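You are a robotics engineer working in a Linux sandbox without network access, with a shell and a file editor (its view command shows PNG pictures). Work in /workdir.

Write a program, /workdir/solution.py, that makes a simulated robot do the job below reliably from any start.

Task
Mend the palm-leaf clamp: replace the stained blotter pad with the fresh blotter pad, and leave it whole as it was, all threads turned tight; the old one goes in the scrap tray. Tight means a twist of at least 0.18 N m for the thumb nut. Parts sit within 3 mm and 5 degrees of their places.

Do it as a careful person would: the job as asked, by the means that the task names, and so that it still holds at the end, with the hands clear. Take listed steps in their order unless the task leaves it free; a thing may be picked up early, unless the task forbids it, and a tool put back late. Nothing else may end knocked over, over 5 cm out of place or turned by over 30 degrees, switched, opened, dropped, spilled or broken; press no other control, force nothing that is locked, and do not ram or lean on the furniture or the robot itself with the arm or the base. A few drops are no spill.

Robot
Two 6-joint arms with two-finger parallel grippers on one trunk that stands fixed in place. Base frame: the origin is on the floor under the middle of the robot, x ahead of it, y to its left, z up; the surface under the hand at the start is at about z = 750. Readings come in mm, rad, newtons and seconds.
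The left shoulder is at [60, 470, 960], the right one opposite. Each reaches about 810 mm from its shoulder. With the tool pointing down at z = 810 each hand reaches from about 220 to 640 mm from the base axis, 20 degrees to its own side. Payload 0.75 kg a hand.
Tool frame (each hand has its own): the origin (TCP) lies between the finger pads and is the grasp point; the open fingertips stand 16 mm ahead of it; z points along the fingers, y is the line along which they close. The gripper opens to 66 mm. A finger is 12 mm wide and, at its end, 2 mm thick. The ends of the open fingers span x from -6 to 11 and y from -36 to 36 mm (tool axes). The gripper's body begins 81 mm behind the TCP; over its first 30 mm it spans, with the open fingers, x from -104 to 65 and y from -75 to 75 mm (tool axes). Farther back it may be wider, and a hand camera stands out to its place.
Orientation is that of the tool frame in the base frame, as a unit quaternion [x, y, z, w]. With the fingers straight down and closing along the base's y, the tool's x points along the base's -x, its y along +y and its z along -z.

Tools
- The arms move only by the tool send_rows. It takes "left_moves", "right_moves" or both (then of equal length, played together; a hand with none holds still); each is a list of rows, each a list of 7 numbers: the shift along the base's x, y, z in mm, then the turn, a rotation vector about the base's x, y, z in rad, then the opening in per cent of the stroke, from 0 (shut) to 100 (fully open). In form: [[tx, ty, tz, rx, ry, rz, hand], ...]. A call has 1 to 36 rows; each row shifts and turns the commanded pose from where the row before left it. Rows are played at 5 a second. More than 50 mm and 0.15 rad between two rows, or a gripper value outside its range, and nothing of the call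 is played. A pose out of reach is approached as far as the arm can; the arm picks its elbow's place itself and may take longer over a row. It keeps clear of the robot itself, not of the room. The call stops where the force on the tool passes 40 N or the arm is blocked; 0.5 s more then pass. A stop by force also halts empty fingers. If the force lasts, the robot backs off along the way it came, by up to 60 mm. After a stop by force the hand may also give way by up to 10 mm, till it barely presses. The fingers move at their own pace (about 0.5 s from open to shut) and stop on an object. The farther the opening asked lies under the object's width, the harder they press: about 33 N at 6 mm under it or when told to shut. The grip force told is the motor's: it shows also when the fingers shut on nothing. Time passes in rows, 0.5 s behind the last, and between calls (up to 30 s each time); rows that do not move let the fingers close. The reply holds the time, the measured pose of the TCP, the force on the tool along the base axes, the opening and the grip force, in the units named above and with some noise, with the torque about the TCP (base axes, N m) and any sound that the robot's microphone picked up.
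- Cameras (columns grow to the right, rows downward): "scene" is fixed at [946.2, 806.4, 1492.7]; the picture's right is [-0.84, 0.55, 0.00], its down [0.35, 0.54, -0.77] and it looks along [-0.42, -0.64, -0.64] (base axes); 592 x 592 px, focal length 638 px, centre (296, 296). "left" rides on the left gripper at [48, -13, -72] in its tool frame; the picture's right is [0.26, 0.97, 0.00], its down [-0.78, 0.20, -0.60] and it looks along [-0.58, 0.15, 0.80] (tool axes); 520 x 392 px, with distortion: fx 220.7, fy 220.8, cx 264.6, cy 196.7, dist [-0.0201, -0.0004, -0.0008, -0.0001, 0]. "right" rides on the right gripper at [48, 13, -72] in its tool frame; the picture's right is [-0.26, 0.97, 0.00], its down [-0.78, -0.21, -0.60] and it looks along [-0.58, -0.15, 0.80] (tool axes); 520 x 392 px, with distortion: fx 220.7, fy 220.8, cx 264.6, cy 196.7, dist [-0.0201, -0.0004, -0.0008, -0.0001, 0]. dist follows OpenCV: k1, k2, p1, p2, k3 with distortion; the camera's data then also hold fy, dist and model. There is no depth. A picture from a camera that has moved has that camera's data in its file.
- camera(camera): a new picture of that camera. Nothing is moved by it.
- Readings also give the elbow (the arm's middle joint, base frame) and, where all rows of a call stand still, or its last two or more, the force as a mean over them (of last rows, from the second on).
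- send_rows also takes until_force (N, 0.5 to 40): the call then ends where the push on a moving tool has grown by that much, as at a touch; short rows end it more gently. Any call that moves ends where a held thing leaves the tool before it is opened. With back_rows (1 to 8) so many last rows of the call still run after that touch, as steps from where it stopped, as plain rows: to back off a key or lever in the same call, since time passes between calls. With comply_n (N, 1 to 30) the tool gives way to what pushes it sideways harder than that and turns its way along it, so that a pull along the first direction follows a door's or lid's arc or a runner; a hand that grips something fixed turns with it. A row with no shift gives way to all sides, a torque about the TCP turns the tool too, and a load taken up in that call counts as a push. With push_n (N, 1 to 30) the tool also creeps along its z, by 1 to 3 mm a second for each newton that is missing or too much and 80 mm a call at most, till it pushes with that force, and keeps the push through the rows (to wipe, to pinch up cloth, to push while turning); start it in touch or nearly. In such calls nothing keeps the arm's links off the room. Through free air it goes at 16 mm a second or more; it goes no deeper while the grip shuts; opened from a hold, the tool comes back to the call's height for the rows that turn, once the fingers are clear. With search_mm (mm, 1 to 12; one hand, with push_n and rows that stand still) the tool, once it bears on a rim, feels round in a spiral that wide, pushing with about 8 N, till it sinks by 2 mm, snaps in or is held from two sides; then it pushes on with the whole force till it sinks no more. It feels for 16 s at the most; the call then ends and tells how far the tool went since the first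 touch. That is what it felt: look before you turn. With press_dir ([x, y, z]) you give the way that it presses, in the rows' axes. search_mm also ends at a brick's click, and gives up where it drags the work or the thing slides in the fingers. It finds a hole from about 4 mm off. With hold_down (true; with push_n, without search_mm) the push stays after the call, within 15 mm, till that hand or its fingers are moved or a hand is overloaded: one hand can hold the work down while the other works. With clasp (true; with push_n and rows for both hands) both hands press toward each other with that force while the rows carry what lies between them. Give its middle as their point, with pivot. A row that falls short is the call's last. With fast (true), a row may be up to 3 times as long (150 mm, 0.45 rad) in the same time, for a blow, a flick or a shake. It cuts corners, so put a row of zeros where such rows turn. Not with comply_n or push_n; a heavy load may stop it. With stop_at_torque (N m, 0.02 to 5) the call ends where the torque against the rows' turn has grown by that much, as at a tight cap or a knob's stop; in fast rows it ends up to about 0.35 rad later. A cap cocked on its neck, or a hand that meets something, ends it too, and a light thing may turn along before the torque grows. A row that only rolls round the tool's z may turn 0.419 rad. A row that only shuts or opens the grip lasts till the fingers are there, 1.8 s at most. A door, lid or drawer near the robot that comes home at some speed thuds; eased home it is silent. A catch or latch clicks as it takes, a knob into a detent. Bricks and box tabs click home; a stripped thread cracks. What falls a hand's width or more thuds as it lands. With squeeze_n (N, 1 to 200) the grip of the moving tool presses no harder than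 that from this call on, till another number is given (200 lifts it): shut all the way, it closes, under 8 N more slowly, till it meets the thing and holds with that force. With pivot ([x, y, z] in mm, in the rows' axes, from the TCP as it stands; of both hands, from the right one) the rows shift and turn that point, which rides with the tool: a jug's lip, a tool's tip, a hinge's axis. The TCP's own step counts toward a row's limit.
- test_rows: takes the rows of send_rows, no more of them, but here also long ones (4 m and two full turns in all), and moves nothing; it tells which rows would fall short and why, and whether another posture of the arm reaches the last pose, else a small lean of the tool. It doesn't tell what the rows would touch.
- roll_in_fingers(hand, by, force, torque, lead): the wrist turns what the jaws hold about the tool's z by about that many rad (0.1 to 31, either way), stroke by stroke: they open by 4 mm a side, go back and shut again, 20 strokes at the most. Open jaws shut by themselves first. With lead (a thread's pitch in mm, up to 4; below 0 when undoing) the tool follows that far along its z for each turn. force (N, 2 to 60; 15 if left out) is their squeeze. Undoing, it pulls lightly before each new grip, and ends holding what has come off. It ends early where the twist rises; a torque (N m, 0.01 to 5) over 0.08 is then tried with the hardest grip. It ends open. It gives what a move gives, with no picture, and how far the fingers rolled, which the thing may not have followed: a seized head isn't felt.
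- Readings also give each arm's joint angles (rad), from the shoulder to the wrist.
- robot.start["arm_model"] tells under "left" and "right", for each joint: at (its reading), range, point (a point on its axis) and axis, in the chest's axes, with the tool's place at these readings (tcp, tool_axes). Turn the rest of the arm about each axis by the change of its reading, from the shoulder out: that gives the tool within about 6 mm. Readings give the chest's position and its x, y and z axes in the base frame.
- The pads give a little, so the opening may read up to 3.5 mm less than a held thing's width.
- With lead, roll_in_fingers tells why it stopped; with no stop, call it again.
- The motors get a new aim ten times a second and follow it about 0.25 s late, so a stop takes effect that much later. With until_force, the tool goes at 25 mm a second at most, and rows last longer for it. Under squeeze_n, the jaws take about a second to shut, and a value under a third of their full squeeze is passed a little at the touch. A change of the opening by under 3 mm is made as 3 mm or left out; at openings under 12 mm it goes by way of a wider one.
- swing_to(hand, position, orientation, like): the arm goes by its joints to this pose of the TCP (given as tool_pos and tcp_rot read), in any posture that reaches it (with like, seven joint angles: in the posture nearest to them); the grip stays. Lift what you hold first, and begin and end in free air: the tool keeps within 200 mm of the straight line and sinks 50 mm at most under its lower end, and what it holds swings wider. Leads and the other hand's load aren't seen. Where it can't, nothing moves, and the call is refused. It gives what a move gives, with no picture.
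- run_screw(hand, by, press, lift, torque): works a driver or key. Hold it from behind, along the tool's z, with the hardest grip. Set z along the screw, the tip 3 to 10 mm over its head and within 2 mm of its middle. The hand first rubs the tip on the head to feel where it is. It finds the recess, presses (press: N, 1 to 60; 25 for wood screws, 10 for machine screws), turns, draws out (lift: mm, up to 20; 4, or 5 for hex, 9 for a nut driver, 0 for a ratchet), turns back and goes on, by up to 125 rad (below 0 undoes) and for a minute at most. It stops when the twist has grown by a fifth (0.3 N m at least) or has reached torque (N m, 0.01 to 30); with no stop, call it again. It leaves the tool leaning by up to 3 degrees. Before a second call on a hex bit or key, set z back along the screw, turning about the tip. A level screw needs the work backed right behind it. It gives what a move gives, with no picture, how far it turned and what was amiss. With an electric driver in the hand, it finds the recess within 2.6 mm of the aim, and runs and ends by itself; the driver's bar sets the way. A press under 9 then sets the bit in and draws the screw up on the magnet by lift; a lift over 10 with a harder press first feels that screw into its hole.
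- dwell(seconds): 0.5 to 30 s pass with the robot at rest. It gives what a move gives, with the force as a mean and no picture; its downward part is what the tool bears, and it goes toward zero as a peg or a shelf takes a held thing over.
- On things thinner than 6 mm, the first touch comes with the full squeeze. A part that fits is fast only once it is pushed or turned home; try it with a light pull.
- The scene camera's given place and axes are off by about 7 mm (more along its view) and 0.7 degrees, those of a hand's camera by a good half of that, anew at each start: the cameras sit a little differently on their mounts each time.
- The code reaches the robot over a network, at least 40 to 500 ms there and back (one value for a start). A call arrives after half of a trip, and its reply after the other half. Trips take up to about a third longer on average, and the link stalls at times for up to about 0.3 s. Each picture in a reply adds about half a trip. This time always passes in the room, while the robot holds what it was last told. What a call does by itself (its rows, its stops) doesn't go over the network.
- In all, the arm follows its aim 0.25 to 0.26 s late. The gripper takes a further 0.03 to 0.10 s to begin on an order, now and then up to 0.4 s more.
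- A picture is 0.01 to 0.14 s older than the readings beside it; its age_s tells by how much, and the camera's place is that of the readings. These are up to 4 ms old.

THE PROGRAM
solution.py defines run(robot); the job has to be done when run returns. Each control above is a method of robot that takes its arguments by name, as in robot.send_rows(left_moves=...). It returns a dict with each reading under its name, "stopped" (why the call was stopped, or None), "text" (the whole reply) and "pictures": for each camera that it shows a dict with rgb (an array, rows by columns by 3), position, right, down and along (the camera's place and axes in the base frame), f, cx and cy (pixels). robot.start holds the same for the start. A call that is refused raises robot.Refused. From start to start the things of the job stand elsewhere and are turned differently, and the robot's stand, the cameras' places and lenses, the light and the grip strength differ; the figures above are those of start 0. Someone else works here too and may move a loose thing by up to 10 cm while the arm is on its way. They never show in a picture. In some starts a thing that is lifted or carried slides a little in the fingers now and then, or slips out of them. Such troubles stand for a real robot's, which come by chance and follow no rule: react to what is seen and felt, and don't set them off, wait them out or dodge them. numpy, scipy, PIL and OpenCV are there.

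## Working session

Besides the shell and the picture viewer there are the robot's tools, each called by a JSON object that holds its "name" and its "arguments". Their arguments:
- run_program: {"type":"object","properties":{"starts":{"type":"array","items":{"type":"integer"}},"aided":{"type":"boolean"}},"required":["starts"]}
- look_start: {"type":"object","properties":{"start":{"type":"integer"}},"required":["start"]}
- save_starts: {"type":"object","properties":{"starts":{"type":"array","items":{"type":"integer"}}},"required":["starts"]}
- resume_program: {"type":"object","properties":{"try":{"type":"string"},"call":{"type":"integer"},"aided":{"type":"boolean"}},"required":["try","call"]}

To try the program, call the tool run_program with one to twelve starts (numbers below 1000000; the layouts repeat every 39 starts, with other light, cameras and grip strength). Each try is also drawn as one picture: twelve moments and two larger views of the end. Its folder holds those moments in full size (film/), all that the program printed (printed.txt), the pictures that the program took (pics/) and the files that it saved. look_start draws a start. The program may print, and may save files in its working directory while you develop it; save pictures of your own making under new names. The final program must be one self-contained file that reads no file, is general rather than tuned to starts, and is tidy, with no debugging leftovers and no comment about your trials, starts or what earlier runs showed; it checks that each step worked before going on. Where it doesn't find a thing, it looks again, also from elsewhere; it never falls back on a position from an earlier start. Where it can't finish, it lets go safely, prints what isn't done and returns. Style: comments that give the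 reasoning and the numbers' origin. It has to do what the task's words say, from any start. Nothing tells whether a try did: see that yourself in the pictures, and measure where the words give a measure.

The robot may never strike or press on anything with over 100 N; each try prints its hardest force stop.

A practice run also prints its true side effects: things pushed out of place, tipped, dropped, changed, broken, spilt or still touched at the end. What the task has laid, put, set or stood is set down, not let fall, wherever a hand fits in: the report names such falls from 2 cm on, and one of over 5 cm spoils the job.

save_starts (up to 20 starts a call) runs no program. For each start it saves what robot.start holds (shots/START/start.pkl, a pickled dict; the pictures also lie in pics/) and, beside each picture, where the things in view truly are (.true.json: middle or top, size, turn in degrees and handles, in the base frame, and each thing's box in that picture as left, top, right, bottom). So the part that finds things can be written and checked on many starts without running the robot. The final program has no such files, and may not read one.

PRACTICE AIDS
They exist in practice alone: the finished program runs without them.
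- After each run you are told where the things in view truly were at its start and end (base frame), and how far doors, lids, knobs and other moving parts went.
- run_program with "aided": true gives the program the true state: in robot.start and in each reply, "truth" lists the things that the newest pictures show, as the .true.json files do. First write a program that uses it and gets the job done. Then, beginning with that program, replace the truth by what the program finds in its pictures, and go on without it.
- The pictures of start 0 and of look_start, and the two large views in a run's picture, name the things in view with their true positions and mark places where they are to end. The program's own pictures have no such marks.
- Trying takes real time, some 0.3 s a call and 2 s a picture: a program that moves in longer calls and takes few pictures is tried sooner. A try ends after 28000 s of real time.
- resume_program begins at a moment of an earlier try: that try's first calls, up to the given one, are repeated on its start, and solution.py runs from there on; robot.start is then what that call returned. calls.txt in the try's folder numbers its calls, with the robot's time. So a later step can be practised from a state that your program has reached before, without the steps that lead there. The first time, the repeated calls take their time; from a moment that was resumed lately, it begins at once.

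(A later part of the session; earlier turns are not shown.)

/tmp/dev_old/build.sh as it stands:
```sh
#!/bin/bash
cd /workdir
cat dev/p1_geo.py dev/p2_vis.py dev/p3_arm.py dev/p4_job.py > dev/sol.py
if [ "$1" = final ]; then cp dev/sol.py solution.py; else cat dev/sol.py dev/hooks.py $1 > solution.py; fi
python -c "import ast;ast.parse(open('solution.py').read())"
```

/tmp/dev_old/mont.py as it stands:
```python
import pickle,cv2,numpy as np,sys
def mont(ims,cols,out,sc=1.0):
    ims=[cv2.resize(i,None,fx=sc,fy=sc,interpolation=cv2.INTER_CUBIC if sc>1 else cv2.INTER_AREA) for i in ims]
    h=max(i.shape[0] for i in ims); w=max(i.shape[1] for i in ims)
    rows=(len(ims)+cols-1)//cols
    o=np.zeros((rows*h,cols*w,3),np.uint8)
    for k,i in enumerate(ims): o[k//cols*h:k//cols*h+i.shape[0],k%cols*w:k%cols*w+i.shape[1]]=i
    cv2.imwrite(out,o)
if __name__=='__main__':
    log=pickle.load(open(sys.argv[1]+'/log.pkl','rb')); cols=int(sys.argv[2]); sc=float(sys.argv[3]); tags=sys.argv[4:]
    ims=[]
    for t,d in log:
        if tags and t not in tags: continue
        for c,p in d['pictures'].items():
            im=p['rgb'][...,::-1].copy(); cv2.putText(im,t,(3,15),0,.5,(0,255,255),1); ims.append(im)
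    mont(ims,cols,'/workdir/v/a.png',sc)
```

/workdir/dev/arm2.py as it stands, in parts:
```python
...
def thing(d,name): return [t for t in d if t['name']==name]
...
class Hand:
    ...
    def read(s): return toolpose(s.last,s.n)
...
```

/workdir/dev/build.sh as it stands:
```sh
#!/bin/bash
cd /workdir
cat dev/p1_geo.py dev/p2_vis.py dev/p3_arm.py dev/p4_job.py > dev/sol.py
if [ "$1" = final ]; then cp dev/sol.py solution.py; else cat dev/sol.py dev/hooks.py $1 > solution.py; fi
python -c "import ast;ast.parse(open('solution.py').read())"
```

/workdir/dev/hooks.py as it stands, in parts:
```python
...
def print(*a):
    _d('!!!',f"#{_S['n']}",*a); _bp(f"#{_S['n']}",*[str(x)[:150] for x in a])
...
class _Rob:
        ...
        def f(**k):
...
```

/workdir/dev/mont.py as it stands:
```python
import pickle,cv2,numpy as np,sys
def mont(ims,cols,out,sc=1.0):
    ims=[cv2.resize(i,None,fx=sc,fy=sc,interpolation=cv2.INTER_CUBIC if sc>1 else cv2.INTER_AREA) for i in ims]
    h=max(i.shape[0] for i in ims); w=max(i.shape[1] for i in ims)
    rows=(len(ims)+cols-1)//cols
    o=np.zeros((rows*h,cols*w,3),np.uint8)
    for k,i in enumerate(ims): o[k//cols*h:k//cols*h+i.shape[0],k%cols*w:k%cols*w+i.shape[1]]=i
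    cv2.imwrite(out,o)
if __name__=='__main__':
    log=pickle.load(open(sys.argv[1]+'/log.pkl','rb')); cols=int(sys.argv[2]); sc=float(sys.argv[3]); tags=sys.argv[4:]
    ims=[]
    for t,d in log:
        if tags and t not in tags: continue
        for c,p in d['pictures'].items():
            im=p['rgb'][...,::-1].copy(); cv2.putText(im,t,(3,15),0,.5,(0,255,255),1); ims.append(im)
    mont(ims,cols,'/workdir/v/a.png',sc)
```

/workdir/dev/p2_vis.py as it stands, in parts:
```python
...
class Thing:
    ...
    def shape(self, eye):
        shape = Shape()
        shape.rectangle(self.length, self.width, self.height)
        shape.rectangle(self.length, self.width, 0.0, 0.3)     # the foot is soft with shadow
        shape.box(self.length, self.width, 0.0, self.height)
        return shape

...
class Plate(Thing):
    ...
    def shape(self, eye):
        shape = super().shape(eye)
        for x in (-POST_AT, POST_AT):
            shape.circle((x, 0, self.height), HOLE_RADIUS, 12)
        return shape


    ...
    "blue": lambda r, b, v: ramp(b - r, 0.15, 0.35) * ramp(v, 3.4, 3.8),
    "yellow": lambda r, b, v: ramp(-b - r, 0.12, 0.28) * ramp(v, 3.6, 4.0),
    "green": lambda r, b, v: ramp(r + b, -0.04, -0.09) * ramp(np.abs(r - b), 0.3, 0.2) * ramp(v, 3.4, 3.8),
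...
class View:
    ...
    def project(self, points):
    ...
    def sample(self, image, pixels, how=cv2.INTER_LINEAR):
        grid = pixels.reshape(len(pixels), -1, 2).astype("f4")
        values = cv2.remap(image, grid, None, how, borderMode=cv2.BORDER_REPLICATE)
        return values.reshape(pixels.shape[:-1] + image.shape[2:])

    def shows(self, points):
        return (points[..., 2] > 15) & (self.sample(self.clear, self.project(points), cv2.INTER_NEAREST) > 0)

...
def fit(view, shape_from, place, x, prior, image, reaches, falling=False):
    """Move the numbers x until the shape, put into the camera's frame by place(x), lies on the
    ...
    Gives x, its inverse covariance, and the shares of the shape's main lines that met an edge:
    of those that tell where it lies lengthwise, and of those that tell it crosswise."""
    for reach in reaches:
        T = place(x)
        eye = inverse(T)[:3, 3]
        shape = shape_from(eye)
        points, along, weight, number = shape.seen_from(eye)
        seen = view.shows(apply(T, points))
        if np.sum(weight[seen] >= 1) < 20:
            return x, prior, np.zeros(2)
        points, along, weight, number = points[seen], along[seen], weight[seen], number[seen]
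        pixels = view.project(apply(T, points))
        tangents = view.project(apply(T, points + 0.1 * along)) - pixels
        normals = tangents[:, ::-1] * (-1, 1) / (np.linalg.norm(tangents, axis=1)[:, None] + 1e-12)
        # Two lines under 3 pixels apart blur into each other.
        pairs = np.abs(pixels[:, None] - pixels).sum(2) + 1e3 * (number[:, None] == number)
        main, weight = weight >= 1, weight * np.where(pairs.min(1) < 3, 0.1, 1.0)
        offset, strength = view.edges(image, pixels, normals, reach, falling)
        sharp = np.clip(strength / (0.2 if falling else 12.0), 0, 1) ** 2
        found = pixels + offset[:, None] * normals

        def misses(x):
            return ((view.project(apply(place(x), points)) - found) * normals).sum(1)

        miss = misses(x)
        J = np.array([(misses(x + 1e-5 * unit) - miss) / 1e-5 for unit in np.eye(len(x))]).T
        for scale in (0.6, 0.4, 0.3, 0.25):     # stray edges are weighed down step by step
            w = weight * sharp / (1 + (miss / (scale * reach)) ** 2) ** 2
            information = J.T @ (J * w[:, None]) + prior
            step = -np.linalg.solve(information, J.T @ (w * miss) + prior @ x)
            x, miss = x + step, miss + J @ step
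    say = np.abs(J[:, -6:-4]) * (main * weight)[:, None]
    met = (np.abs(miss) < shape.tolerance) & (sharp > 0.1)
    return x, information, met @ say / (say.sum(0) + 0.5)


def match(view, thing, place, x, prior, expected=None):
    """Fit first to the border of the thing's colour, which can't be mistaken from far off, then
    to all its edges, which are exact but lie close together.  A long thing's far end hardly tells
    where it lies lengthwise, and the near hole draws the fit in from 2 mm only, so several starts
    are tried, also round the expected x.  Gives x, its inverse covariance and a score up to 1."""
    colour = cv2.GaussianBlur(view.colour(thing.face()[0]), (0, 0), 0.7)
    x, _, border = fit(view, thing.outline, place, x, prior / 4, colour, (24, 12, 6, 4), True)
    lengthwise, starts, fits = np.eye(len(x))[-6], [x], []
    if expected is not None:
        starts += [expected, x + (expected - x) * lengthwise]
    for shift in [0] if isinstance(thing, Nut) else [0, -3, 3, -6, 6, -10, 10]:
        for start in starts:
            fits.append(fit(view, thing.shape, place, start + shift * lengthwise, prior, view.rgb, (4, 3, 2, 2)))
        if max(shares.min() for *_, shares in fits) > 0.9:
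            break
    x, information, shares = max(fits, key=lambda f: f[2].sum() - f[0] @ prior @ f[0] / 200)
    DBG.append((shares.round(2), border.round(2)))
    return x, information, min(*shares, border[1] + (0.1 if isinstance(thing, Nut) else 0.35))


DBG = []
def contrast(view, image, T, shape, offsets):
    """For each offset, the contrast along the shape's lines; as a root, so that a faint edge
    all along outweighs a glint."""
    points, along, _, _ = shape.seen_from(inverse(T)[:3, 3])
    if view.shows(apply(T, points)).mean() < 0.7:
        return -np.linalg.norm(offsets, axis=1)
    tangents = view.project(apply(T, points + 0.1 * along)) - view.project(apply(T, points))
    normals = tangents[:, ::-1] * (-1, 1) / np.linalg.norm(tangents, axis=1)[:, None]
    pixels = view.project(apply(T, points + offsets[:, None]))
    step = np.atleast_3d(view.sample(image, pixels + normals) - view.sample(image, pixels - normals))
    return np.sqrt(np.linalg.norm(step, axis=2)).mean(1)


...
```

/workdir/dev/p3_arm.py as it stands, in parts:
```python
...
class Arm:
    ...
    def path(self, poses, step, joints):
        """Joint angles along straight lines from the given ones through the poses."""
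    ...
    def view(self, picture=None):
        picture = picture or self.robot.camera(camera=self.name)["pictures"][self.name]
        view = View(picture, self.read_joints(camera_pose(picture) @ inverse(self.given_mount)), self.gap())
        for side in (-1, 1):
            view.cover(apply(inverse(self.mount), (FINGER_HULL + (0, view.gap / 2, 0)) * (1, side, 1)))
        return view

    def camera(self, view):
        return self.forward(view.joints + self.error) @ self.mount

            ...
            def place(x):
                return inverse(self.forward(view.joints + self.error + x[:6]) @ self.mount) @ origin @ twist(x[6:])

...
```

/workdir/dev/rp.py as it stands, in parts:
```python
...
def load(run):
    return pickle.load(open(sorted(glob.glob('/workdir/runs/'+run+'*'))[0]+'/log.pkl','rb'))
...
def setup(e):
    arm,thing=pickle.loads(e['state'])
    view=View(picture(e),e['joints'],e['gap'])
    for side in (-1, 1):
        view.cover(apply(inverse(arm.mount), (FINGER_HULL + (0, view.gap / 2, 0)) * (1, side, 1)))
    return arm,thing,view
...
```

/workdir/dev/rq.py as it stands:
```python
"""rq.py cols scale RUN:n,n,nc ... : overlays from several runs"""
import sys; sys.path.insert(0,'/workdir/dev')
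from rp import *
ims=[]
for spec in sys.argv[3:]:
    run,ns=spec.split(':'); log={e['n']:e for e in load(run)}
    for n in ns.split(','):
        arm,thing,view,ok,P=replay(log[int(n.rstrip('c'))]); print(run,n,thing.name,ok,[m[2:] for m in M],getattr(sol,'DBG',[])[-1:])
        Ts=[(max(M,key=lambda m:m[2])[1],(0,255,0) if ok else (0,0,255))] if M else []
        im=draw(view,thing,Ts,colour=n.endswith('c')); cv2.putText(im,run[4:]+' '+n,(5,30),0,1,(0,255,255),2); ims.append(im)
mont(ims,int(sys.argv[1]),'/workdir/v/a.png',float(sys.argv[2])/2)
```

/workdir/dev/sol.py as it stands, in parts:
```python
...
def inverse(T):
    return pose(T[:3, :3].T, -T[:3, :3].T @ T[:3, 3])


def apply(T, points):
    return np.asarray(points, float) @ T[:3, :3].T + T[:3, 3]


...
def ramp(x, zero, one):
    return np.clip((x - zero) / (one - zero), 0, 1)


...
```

View /workdir/v/a.png

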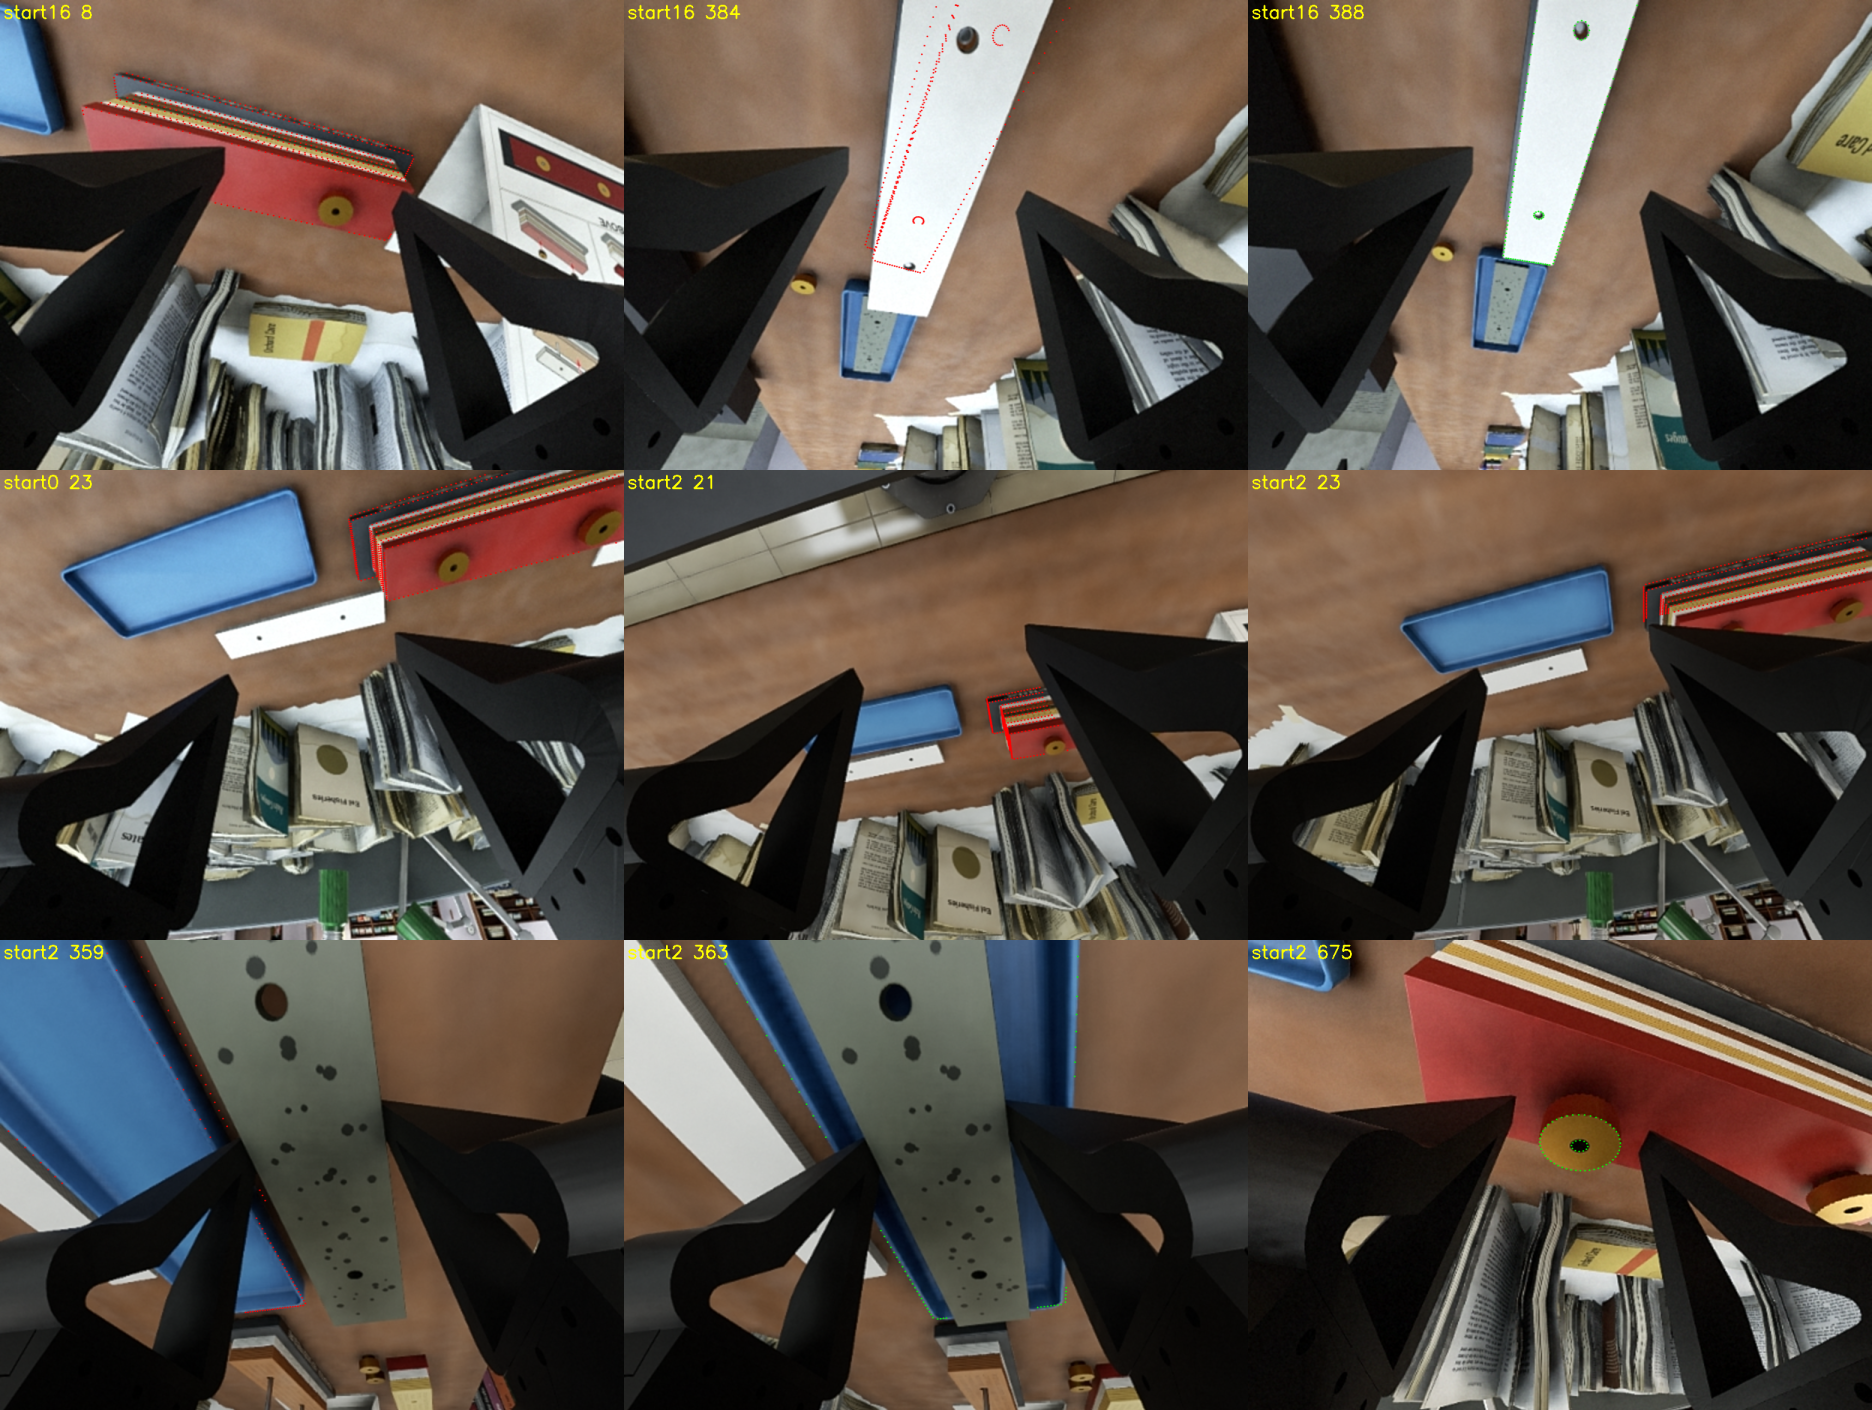

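```bash
cd /workdir && python - <<'E'
p='/workdir/dev/p2_vis.py'; s=open(p).read()
s=s.replace("if np.sum(weight[seen] >= 1) < 20:","if np.sum(weight[seen] >= 1) < 15:")
s=s.replace("met @ say / (say.sum(0) + 0.5)","met @ say / (say.sum(0) + 0.05)")
old=s[s.index('def match(view'):s.index('def contrast(')]
new='''def match(view, thing, place, x, prior, expected=None):
    """Fit first to the border of the thing's colour, which can't be mistaken from far off, then
    to all its edges, which are exact but lie close together.  A long thing's far end hardly tells
    where it lies lengthwise, and the near hole draws the fit in from 2 mm only, so several starts
    are tried, also round the expected x.  Gives x, its inverse covariance and a score up to 1."""
    name, length, width, _, top = thing.face()
    colour = cv2.GaussianBlur(view.colour(name), (0, 0), 0.7)
    x = fit(view, thing.outline, place, x, prior / 4, colour, (24, 12, 6, 4), True)[0]
    lengthwise, starts, fits = np.eye(len(x))[-6], [x], []
    if expected is not None:
        starts += [expected, x + (expected - x) * lengthwise]
    for shift in [0] if isinstance(thing, Nut) else [0, -3, 3, -6, 6, -10, 10]:
        for start in starts:
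            fits.append(fit(view, thing.shape, place, start + shift * lengthwise, prior, view.rgb, (4, 3, 2, 2)))
        if max(shares.min() for *_, shares in fits) > 0.9:
            break
    x, information, shares = max(fits, key=lambda f: f[2].sum() - f[0] @ prior @ f[0] / 200)
    # All plates have the same edges; only the colour tells which one it is.
    face = apply(place(x), [(a * length, b * width, top) for a in np.linspace(-0.35, 0.35, 15) for b in (-0.3, 0, 0.3)])
    seen = view.shows(face)
    DBG.append((shares.round(2), [round(float(view.sample(colour, view.project(face)) @ seen / (seen.sum() + 0.1)), 2)]))
    return x, information, min(*shares, 0.3 + view.sample(colour, view.project(face)) @ seen / (seen.sum() + 0.1))


DBG = []
'''
s=s.replace(old,new)
open(p,'w').write(s)
E
dev/build.sh; (OMP_NUM_THREADS=1 timeout 560 python dev/ev.py /tmp/ev1.txt 025_start16 025_start14 025_start0 025_start22 025_start1 022_start22 &  OMP_NUM_THREADS=1 timeout 560 python dev/ev.py /tmp/ev2.txt 025_start11 025_start2 025_start30 ; wait) 2>&1 | tail -5; cat /tmp/ev1.txt /tmp/ev2.txt | awk '{ if ($10<0.75 || ($12^2+$13^2+$14^2)>4 ) print }' | cut -c1-200; cat /tmp/ev?.txt | awk '{print $1}' | uniq -c
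```

```text
                          ~~~~~~~~~~~^^^^^^^^^^^^^^^^^^^^
  File "/workdir/dev/sol.py", line 846, in expect
    height = 25 if thing.askew else 4.0 if nut else 0.1     # a nut's height on its thread is open
                   ^^^^^^^^^^^
AttributeError: 'Clamp' object has no attribute 'askew'
025_start16 8 locate clamp old True new True score 0.6 d 0.7 0.3 -0.0 true 4.6 t 1.6 [((0.6), (1.0), 0.85)]
025_start16 216 locate clamp old True new True score 0.72 d 0.0 0.0 0.0 true 4.9 t 0.7 [((0.72), (0.88), 0.88)]
025_start16 269 locate clamp old False new True score 0.99 d -1.3 5.0 0.0 true 3.2 t 0.2 [((0.99), (1.0), 0.98)]
025_start16 270 locate clamp old False new True score 0.99 d -1.5 4.9 0.0 true 3.3 t 0.4 [((0.99), (1.0), 0.98)]
025_start16 274 locate clamp old True new True score 0.86 d 66.7 0.2 -0.0 true 4.5 t 0.9 [((0.86), (0.99), 0.99)]
025_start16 276 locate clamp old False new False score 0.39 d 0.0 0.0 0.0 true 71.0 t 1.5 [((0.39), (0.66), 0.87), ((0.39), (0.68), 0.87)]
025_start16 277 locate clamp old False new True score 0.99 d 69.1 -1.5 -0.0 true 1.9 t 0.3 [((0.99), (1.0), 0.99)]
025_start16 281 locate clamp old True new True score 1.0 d 67.5 -0.0 -0.0 true 2.7 t 0.3 [((1.0), (1.0), 1.0)]
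025_start16 283 locate clamp old False new False score 0.53 d 0.0 0.0 0.0 true 70.1 t 1.4 [((0.53), (0.69), 0.84), ((0.53), (0.69), 0.84)]
025_start16 284 locate clamp old False new True score 0.93 d 67.7 -0.8 -0.0 true 2.3 t 0.3 [((0.93), (1.0), 1.0)]
025_start16 288 locate clamp old True new True score 1.0 d 64.4 -0.6 -0.0 true 3.1 t 0.3 [((1.0), (1.0), 0.99)]
025_start16 290 locate clamp old False new False score 0.44 d 0.0 0.0 0.0 true 67.4 t 1.4 [((0.44), (0.72), 0.85), ((0.42), (0.72), 0.85)]
025_start16 291 locate clamp old False new True score 1.0 d 65.2 -1.0 -0.0 true 2.2 t 0.3 [((1.0), (1.0), 0.99)]
025_start16 295 locate clamp old False new True score 0.99 d 64.7 0.1 -0.0 true 3.1 t 0.3 [((1.0), (0.99), 0.99)]
025_start16 311 locate scrap_tray old True new False score 0.3 d -0.7 2.7 0.0 true 4.2 t 0.8 [((0.74), (0.93), 0.0), ((0.74), (0.93), 0.0)]
025_start16 318 locate fresh_pad old False new False score 0.19 d 0.0 0.0 0.0 true 62.9 t 0.9 [((0.19), (0.7), 0.77), ((0.19), (0.66), 0.79)]
025_start16 339 locate clamp old False new True score 0.96 d 1.0 -4.4 -0.0 true 4.3 t 0.1 [((0.96), (1.0), 0.98)]
025_start16 340 locate clamp old False new True score 0.97 d 1.0 -4.4 -0.0 true 4.3 t 0.1 [((0.97), (1.0), 0.98)]
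025_start16 341 locate clamp old False new True score 1.0 d 0.0 -3.3 -0.0 true 3.7 t 0.3 [((1.0), (1.0), 0.97)]
025_start16 345 locate clamp old False new True score 1.0 d 0.1 -3.2 -0.0 true 3.6 t 0.3 [((1.0), (1.0), 0.98)]
025_start16 384 locate clamp old False new False score 0.12 d 0.0 0.0 0.0 true 5.4 t 1.6 [((0.09), (0.42), 1.0), ((0.12), (0.17), 1.0)]
025_start16 388 locate fresh_pad old True new True score 1.0 d 1.8 -8.4 -10.9 true 7.2 t 1.7 [((0.4), (0.71), 1.0), ((0.17), (0.69), 1.0), ((1.0), (1.0), 0.97)]
025_start16 648 locate clamp old True new True score 0.68 d 0.1 0.0 0.0 true 3.8 t 1.4 [((0.68), (0.9), 0.87)]
025_start0 23 locate clamp old True new False score 0.32 d 0.2 0.0 0.0 true 4.6 t 3.7 [((0.32), (1.0), 0.82), ((0.32), (1.0), 0.82)]
025_start0 25 locate scrap_tray old True new True score 0.76 d -6.9 -0.0 -0.0 true 3.4 t 0.4 [((0.76), (0.95), 1.0)]
025_start22 6 locate clamp old True new True score 1.0 d -5.5 -1.9 0.0 true 20.9 t 0.3 [((1.0), (1.0), 0.81)]
025_start22 11 locate clamp old True new True score 0.94 d -1.9 -2.0 0.0 true 3.2 t 0.4 [((0.94), (1.0), 0.82)]
025_start22 13 locate clamp old True new True score 0.95 d 3.2 7.9 -0.0 true 10.3 t 0.2 [((0.95), (0.99), 0.87)]
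025_start22 27 locate scrap_tray old True new True score 0.93 d -2.5 -0.3 -0.0 true 1.8 t 0.2 [((0.95), (0.93), 1.0)]
025_start1 104 hold left_nut old None new True score 0.6 d 0.0 0.0 0.0 true 1.8 t 0.1 [((1.0), (1.0), 0.3), ((0.76), (0.86), 0.3), ((0.7), (0.83), 0.3)]
025_start11 19 locate clamp old True new False score 0.3 d -0.1 0.2 -0.0 true 4.8 t 3.6 [((0.99), (0.86), 0.0), ((0.99), (0.86), 0.0)]
025_start11 23 locate clamp old True new False score 0.0 d 0.2 -0.0 0.0 true 4.8 t 0.1 [((0.0), (0.0), 0.0)]
025_start11 361 locate scrap_tray old True new True score 0.68 d -0.0 -0.0 0.0 true 1.6 t 0.4 [((0.68), (0.99), 0.97)]
025_start11 531 locate clamp old True new True score 0.8 d 2.5 0.4 0.0 true 5.2 t 0.7 [((0.8), (0.94), 0.94)]
025_start11 652 locate clamp old False new True score 0.72 d 0.8 -0.9 -0.0 true 4.4 t 1.5 [((0.72), (0.94), 0.96)]
025_start11 677 locate clamp old True new True score 0.7 d -0.0 -0.1 0.0 true 5.0 t 1.7 [((0.7), (0.88), 0.89)]
025_start2 21 locate clamp old True new False score 0.37 d -0.3 0.7 -0.0 true 8.1 t 2.2 [((0.37), (0.99), 0.66), ((0.37), (0.99), 0.66)]
025_start2 23 locate clamp old True new False score 0.3 d 0.3 0.1 0.0 true 7.5 t 1.8 [((0.46), (0.99), 0.0), ((0.46), (0.99), 0.0)]
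025_start2 363 locate scrap_tray old True new True score 0.91 d -4.9 1.4 0.0 true 3.3 t 0.1 [((0.91), (0.91), 0.99)]
025_start2 509 locate clamp old True new True score 0.69 d 0.0 0.1 -0.0 true 6.7 t 1.1 [((0.69), (0.87), 0.95)]
025_start2 511 locate clamp old True new True score 0.72 d -0.5 -0.1 0.0 true 6.8 t 1.1 [((0.72), (0.93), 0.96)]
025_start2 617 locate clamp old True new True score 0.71 d -0.0 0.0 0.0 true 6.7 t 1.2 [((0.71), (0.97), 0.91)]
025_start2 635 locate clamp old True new True score 0.74 d -0.7 -0.0 -0.0 true 7.8 t 1.2 [((0.74), (0.96), 0.91)]
025_start30 21 locate clamp old False new False score 0.0 d 0.0 0.0 0.0 true 7.3 t 0.1 [((0.0), (0.0), 0.0)]
025_start30 218 locate clamp old True new True score 0.78 d 2.1 0.4 0.0 true 7.1 t 0.7 [((0.78), (0.87), 0.95)]
025_start30 293 locate scrap_tray old True new True score 0.64 d -0.7 2.6 -0.0 true 2.9 t 0.4 [((0.86), (0.64), 1.0)]
025_start30 297 locate scrap_tray old True new True score 0.73 d -0.0 0.0 0.0 true 1.3 t 0.4 [((0.73), (1.0), 0.97)]
025_start30 321 locate fresh_pad old True new True score 0.68 d 0.0 0.0 0.0 true 1.3 t 0.5 [((0.68), (0.94), 0.96)]
    150 025_start16
     34 025_start14
     13 025_start0
     20 025_start22
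     59 025_start1
    147 025_start11
    127 025_start2
    138 025_start30
```

```bash
cd /workdir && cat > dev/an9.py <<'E'
import sys; sys.path.insert(0,'/workdir/dev')
from rp import *
import collections
for run in ['025_start0','025_start1','025_start11','025_start14','025_start16','025_start2','025_start22','025_start30']:
    S=collections.defaultdict(list)
    for e in load(run):
        if e['kind']=='locate' and not e['ok']: continue
        arm,thing,view=setup(e)
        if e['kind']=='locate':
            P=e['pose']; T=inverse(arm.camera(view))@P
        else: T=inverse(arm.mount)@e['hold']
        name,length,width,_,top=thing.face()
        face=apply(T,[(a*length,b*width,top) for a in np.linspace(-.3,.3,15) for b in (-.25,.25)]); seen=view.shows(face)
        if seen.sum()<10: continue
        px=view.project(face[seen])
        S[('nut' if isinstance(thing,Nut) else name)].append([np.median(view.sample(l,px)) for l in view.logs]+[view.sample(view.colour(name),px).mean()])
    for k,v in sorted(S.items()):
        v=np.array(v); r,b,w,c=v.T
        f=lambda a:'%5.2f..%5.2f'%(a.min(),a.max())
        print(f'{run:12s}{k:7s}',len(v),'r',f(r),'b',f(b),'r+b',f(r+b),'r-b',f(r-b),'v',f(w),'c',f(c))
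E
python dev/an9.py | sort -k2,2 -s
```

```text
025_start0  blue    1 r -0.38..-0.38 b  0.23.. 0.23 r+b -0.15..-0.15 r-b -0.61..-0.61 v  5.09.. 5.09 c  1.00.. 1.00
025_start1  blue    1 r -0.42..-0.42 b  0.29.. 0.29 r+b -0.13..-0.13 r-b -0.71..-0.71 v  5.07.. 5.07 c  1.00.. 1.00
025_start2  blue    3 r -0.50..-0.04 b -0.13.. 0.33 r+b -0.18..-0.15 r-b -0.83.. 0.09 v  4.46.. 4.82 c  0.00.. 1.00
025_start1  green   18 r -0.11..-0.07 b -0.08.. 0.02 r+b -0.15..-0.09 r-b -0.13.. 0.00 v  4.48.. 4.78 c  0.81.. 1.00
025_start2  green   10 r -0.05..-0.03 b -0.17..-0.10 r+b -0.20..-0.13 r-b  0.07.. 0.14 v  4.34.. 4.76 c  0.96.. 1.00
025_start0  nut     19 r  0.18.. 0.26 b -1.06..-0.85 r+b -0.82..-0.68 r-b  1.03.. 1.31 v  3.79.. 4.61 c  0.40.. 1.00
025_start1  nut     71 r  0.08.. 0.26 b -1.02..-0.65 r+b -0.76..-0.58 r-b  0.73.. 1.29 v  3.77.. 5.13 c  0.36.. 1.00
025_start2  nut     114 r -0.00.. 0.34 b -1.14..-0.21 r+b -0.80..-0.21 r-b  0.21.. 1.49 v  3.63.. 5.51 c  0.18.. 1.00
025_start0  red     6 r  0.40.. 0.98 b -0.10.. 0.04 r+b  0.45.. 0.88 r-b  0.36.. 1.08 v  4.36.. 4.70 c  0.83.. 0.89
025_start1  red     11 r  0.39.. 0.97 b -0.09.. 0.09 r+b  0.44.. 0.91 r-b  0.33.. 1.06 v  4.38.. 4.89 c  0.85.. 1.00
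025_start2  red     31 r  0.49.. 1.01 b -0.16..-0.02 r+b  0.46.. 0.85 r-b  0.52.. 1.17 v  4.11.. 5.01 c  0.82.. 1.00
025_start0  white   1 r -0.02..-0.02 b -0.00..-0.00 r+b -0.02..-0.02 r-b -0.02..-0.02 v  5.55.. 5.55 c  1.00.. 1.00
025_start1  white   6 r -0.04.. 0.00 b  0.01.. 0.03 r+b -0.01.. 0.01 r-b -0.07..-0.01 v  5.37.. 5.50 c  1.00.. 1.00
025_start2  white   34 r -0.01.. 0.02 b -0.05..-0.02 r+b -0.04..-0.02 r-b  0.01.. 0.06 v  5.09.. 5.55 c  0.97.. 1.00
025_start2  wood    2 r  0.34.. 0.35 b -0.37..-0.37 r+b -0.02..-0.02 r-b  0.71.. 0.72 v  4.89.. 4.92 c  1.00.. 1.00
025_start1  yellow  5 r  0.03.. 0.06 b -0.32..-0.28 r+b -0.26..-0.24 r-b  0.31.. 0.38 v  5.09.. 5.29 c  0.72.. 0.77
025_start2  yellow  16 r  0.09.. 0.13 b -0.47..-0.38 r+b -0.35..-0.29 r-b  0.47.. 0.60 v  5.09.. 5.34 c  0.92.. 0.95
025_start11 blue    3 r -0.51..-0.05 b -0.12.. 0.35 r+b -0.17..-0.15 r-b -0.86.. 0.06 v  4.54.. 5.00 c  0.00.. 1.00
025_start14 blue    1 r -0.37..-0.37 b  0.22.. 0.22 r+b -0.15..-0.15 r-b -0.59..-0.59 v  5.12.. 5.12 c  1.00.. 1.00
025_start16 blue    3 r -0.56..-0.10 b -0.08.. 0.32 r+b -0.24..-0.17 r-b -0.87..-0.03 v  4.68.. 5.25 c  0.00.. 1.00
025_start22 blue    1 r -0.29..-0.29 b  0.19.. 0.19 r+b -0.10..-0.10 r-b -0.48..-0.48 v  5.08.. 5.08 c  1.00.. 1.00
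025_start30 blue    3 r -0.51..-0.09 b -0.07.. 0.39 r+b -0.16..-0.13 r-b -0.90..-0.03 v  4.53.. 5.00 c  0.00.. 1.00
025_start11 green   10 r -0.06..-0.02 b -0.13..-0.09 r+b -0.19..-0.12 r-b  0.06.. 0.09 v  4.48.. 4.81 c  0.96.. 1.00
025_start16 green   9 r -0.12..-0.09 b -0.10..-0.07 r+b -0.21..-0.18 r-b -0.04.. 0.00 v  4.50.. 4.97 c  0.87.. 1.00
025_start30 green   10 r -0.11..-0.07 b -0.08..-0.05 r+b -0.19..-0.12 r-b -0.04..-0.02 v  4.33.. 4.74 c  0.94.. 1.00
025_start11 nut     84 r  0.10.. 0.33 b -1.13..-0.62 r+b -0.79..-0.51 r-b  0.72.. 1.46 v  3.92.. 5.29 c  0.70.. 1.00
025_start14 nut     66 r  0.01.. 0.25 b -1.02..-0.21 r+b -0.78..-0.20 r-b  0.22.. 1.27 v  4.12.. 5.48 c  0.51.. 1.00
025_start16 nut     96 r  0.00.. 0.26 b -1.07..-0.40 r+b -0.82..-0.40 r-b  0.40.. 1.34 v  3.69.. 5.44 c  0.27.. 1.00
025_start22 nut     45 r  0.08.. 0.34 b -1.14..-0.71 r+b -0.81..-0.63 r-b  0.79.. 1.48 v  3.74.. 5.07 c  0.39.. 1.00
025_start30 nut     52 r  0.12.. 0.27 b -1.05..-0.74 r+b -0.78..-0.61 r-b  0.86.. 1.33 v  3.96.. 5.07 c  0.82.. 1.00
025_start11 red     30 r  0.36.. 1.05 b -0.32..-0.02 r+b  0.05.. 0.89 r-b  0.50.. 1.21 v  4.15.. 4.97 c  0.37.. 1.00
025_start14 red     16 r  0.35.. 0.93 b -0.07.. 0.05 r+b  0.38.. 0.87 r-b  0.32.. 1.00 v  4.53.. 5.05 c  0.75.. 0.97
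025_start16 red     25 r  0.27.. 0.94 b -0.20.. 0.06 r+b  0.07.. 0.85 r-b  0.23.. 1.03 v  4.31.. 5.08 c  0.42.. 1.00
025_start22 red     7 r  0.48.. 1.18 b -0.18.. 0.01 r+b  0.33.. 1.05 r-b  0.62.. 1.31 v  3.76.. 4.51 c  0.53.. 0.90
025_start30 red     49 r  0.36.. 0.94 b -0.08.. 0.05 r+b  0.41.. 0.87 r-b  0.31.. 1.01 v  4.21.. 4.96 c  0.77.. 1.00
025_start11 white   39 r -0.02.. 0.02 b -0.06..-0.00 r+b -0.04..-0.02 r-b -0.02.. 0.08 v  5.29.. 5.56 c  0.93.. 1.00
025_start14 white   1 r -0.02..-0.02 b  0.01.. 0.01 r+b -0.00..-0.00 r-b -0.03..-0.03 v  5.52.. 5.52 c  1.00.. 1.00
025_start16 white   53 r -0.05.. 0.00 b  0.00.. 0.01 r+b -0.04.. 0.00 r-b -0.06..-0.00 v  5.21.. 5.58 c  0.98.. 1.00
025_start22 white   1 r  0.06.. 0.06 b -0.04..-0.04 r+b  0.01.. 0.01 r-b  0.10.. 0.10 v  5.50.. 5.50 c  0.98.. 0.98
025_start30 white   44 r -0.02.. 0.00 b -0.02.. 0.01 r+b -0.03..-0.00 r-b -0.04.. 0.02 v  5.19.. 5.58 c  0.97.. 1.00
025_start11 wood    3 r  0.34.. 0.35 b -0.36..-0.35 r+b -0.02..-0.00 r-b  0.70.. 0.70 v  4.87.. 5.01 c  1.00.. 1.00
025_start16 wood    5 r  0.23.. 0.27 b -0.39..-0.28 r+b -0.12..-0.04 r-b  0.52.. 0.66 v  4.96.. 5.03 c  1.00.. 1.00
025_start30 wood    2 r  0.29.. 0.30 b -0.31..-0.30 r+b -0.01..-0.01 r-b  0.59.. 0.60 v  4.82.. 4.86 c  0.97.. 1.00
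025_start11 yellow  20 r  0.10.. 0.13 b -0.46..-0.38 r+b -0.33..-0.28 r-b  0.47.. 0.59 v  5.08.. 5.38 c  0.90.. 0.96
025_start16 yellow  16 r  0.03.. 0.06 b -0.39..-0.27 r+b -0.33..-0.24 r-b  0.30.. 0.45 v  5.11.. 5.33 c  0.74.. 0.86
025_start30 yellow  16 r  0.07.. 0.10 b -0.40..-0.33 r+b -0.30..-0.26 r-b  0.41.. 0.49 v  5.00.. 5.22 c  0.78.. 0.88
```

```bash
cd /workdir && python - <<'E'
p='/workdir/dev/p2_vis.py'; s=open(p).read()
s=s.replace('''ramp(-b - r, 0.12, 0.28) * ramp(v, 3.6, 4.0),''','''ramp(r + b, -0.12, -0.24) * ramp(r - b, 0.12, 0.22) * ramp(v, 3.2, 3.5),''')
s=s.replace('''        pairs = np.abs(pixels[:, None] - pixels).sum(2) + 1e3 * (number[:, None] == number)
        main, weight = weight >= 1, weight * np.where(pairs.min(1) < 3, 0.1, 1.0)''','''        blurred = (np.abs(pixels[:, None] - pixels).sum(2) + 1e3 * (number[:, None] == number)).min(1) < 3
        main, weight = weight >= 1, weight * np.where(blurred, 0.1, 1.0)''')
s=s.replace("met = (np.abs(miss) < shape.tolerance) & (sharp > 0.1)","met = (np.abs(miss) < shape.tolerance + 1.5 * blurred) & (sharp > 0.1)")
s=s.replace('''    seen = view.shows(face)
    DBG.append((shares.round(2), [round(float(view.sample(colour, view.project(face)) @ seen / (seen.sum() + 0.1)), 2)]))
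    return x, information, min(*shares, 0.3 + view.sample(colour, view.project(face)) @ seen / (seen.sum() + 0.1))
''','''    hues = np.r_[view.sample(colour, view.project(face))[view.shows(face)], 0.5]
    DBG.append((shares.round(2), [round(float(hues.mean()), 2)]))
    return x, information, min(*shares, 0.3 + hues.mean())
''')
open(p,'w').write(s)
E
dev/build.sh; python dev/rq.py 3 1.2 025_start16:8,311,216,648 025_start0:23 025_start2:21,509,617 025_start30:321
```

```text
025_start16 8 clamp True [(0.6, 0)] [(array([0.6, 1. ]), [0.84])]
025_start16 311 scrap tray True [(0.74, 0)] [(array([0.74, 0.93]), [0.5])]
025_start16 216 clamp True [(0.72, 0)] [(array([0.72, 0.88]), [0.87])]
025_start16 648 clamp True [(0.68, 0)] [(array([0.68, 0.9 ]), [0.86])]
025_start0 23 clamp False [(0.56, 0), (0.56, 0)] [(array([0.56, 1.  ]), [0.81])]
025_start2 21 clamp False [(0.55, 2), (0.55, 2)] [(array([0.55, 0.99]), [0.66])]
025_start2 509 clamp True [(0.69, 0)] [(array([0.69, 0.87]), [0.94])]
025_start2 617 clamp True [(0.71, 0)] [(array([0.71, 0.97]), [0.9])]
025_start30 321 fresh pad True [(0.68, 1)] [(array([0.68, 0.94]), [0.96])]
```

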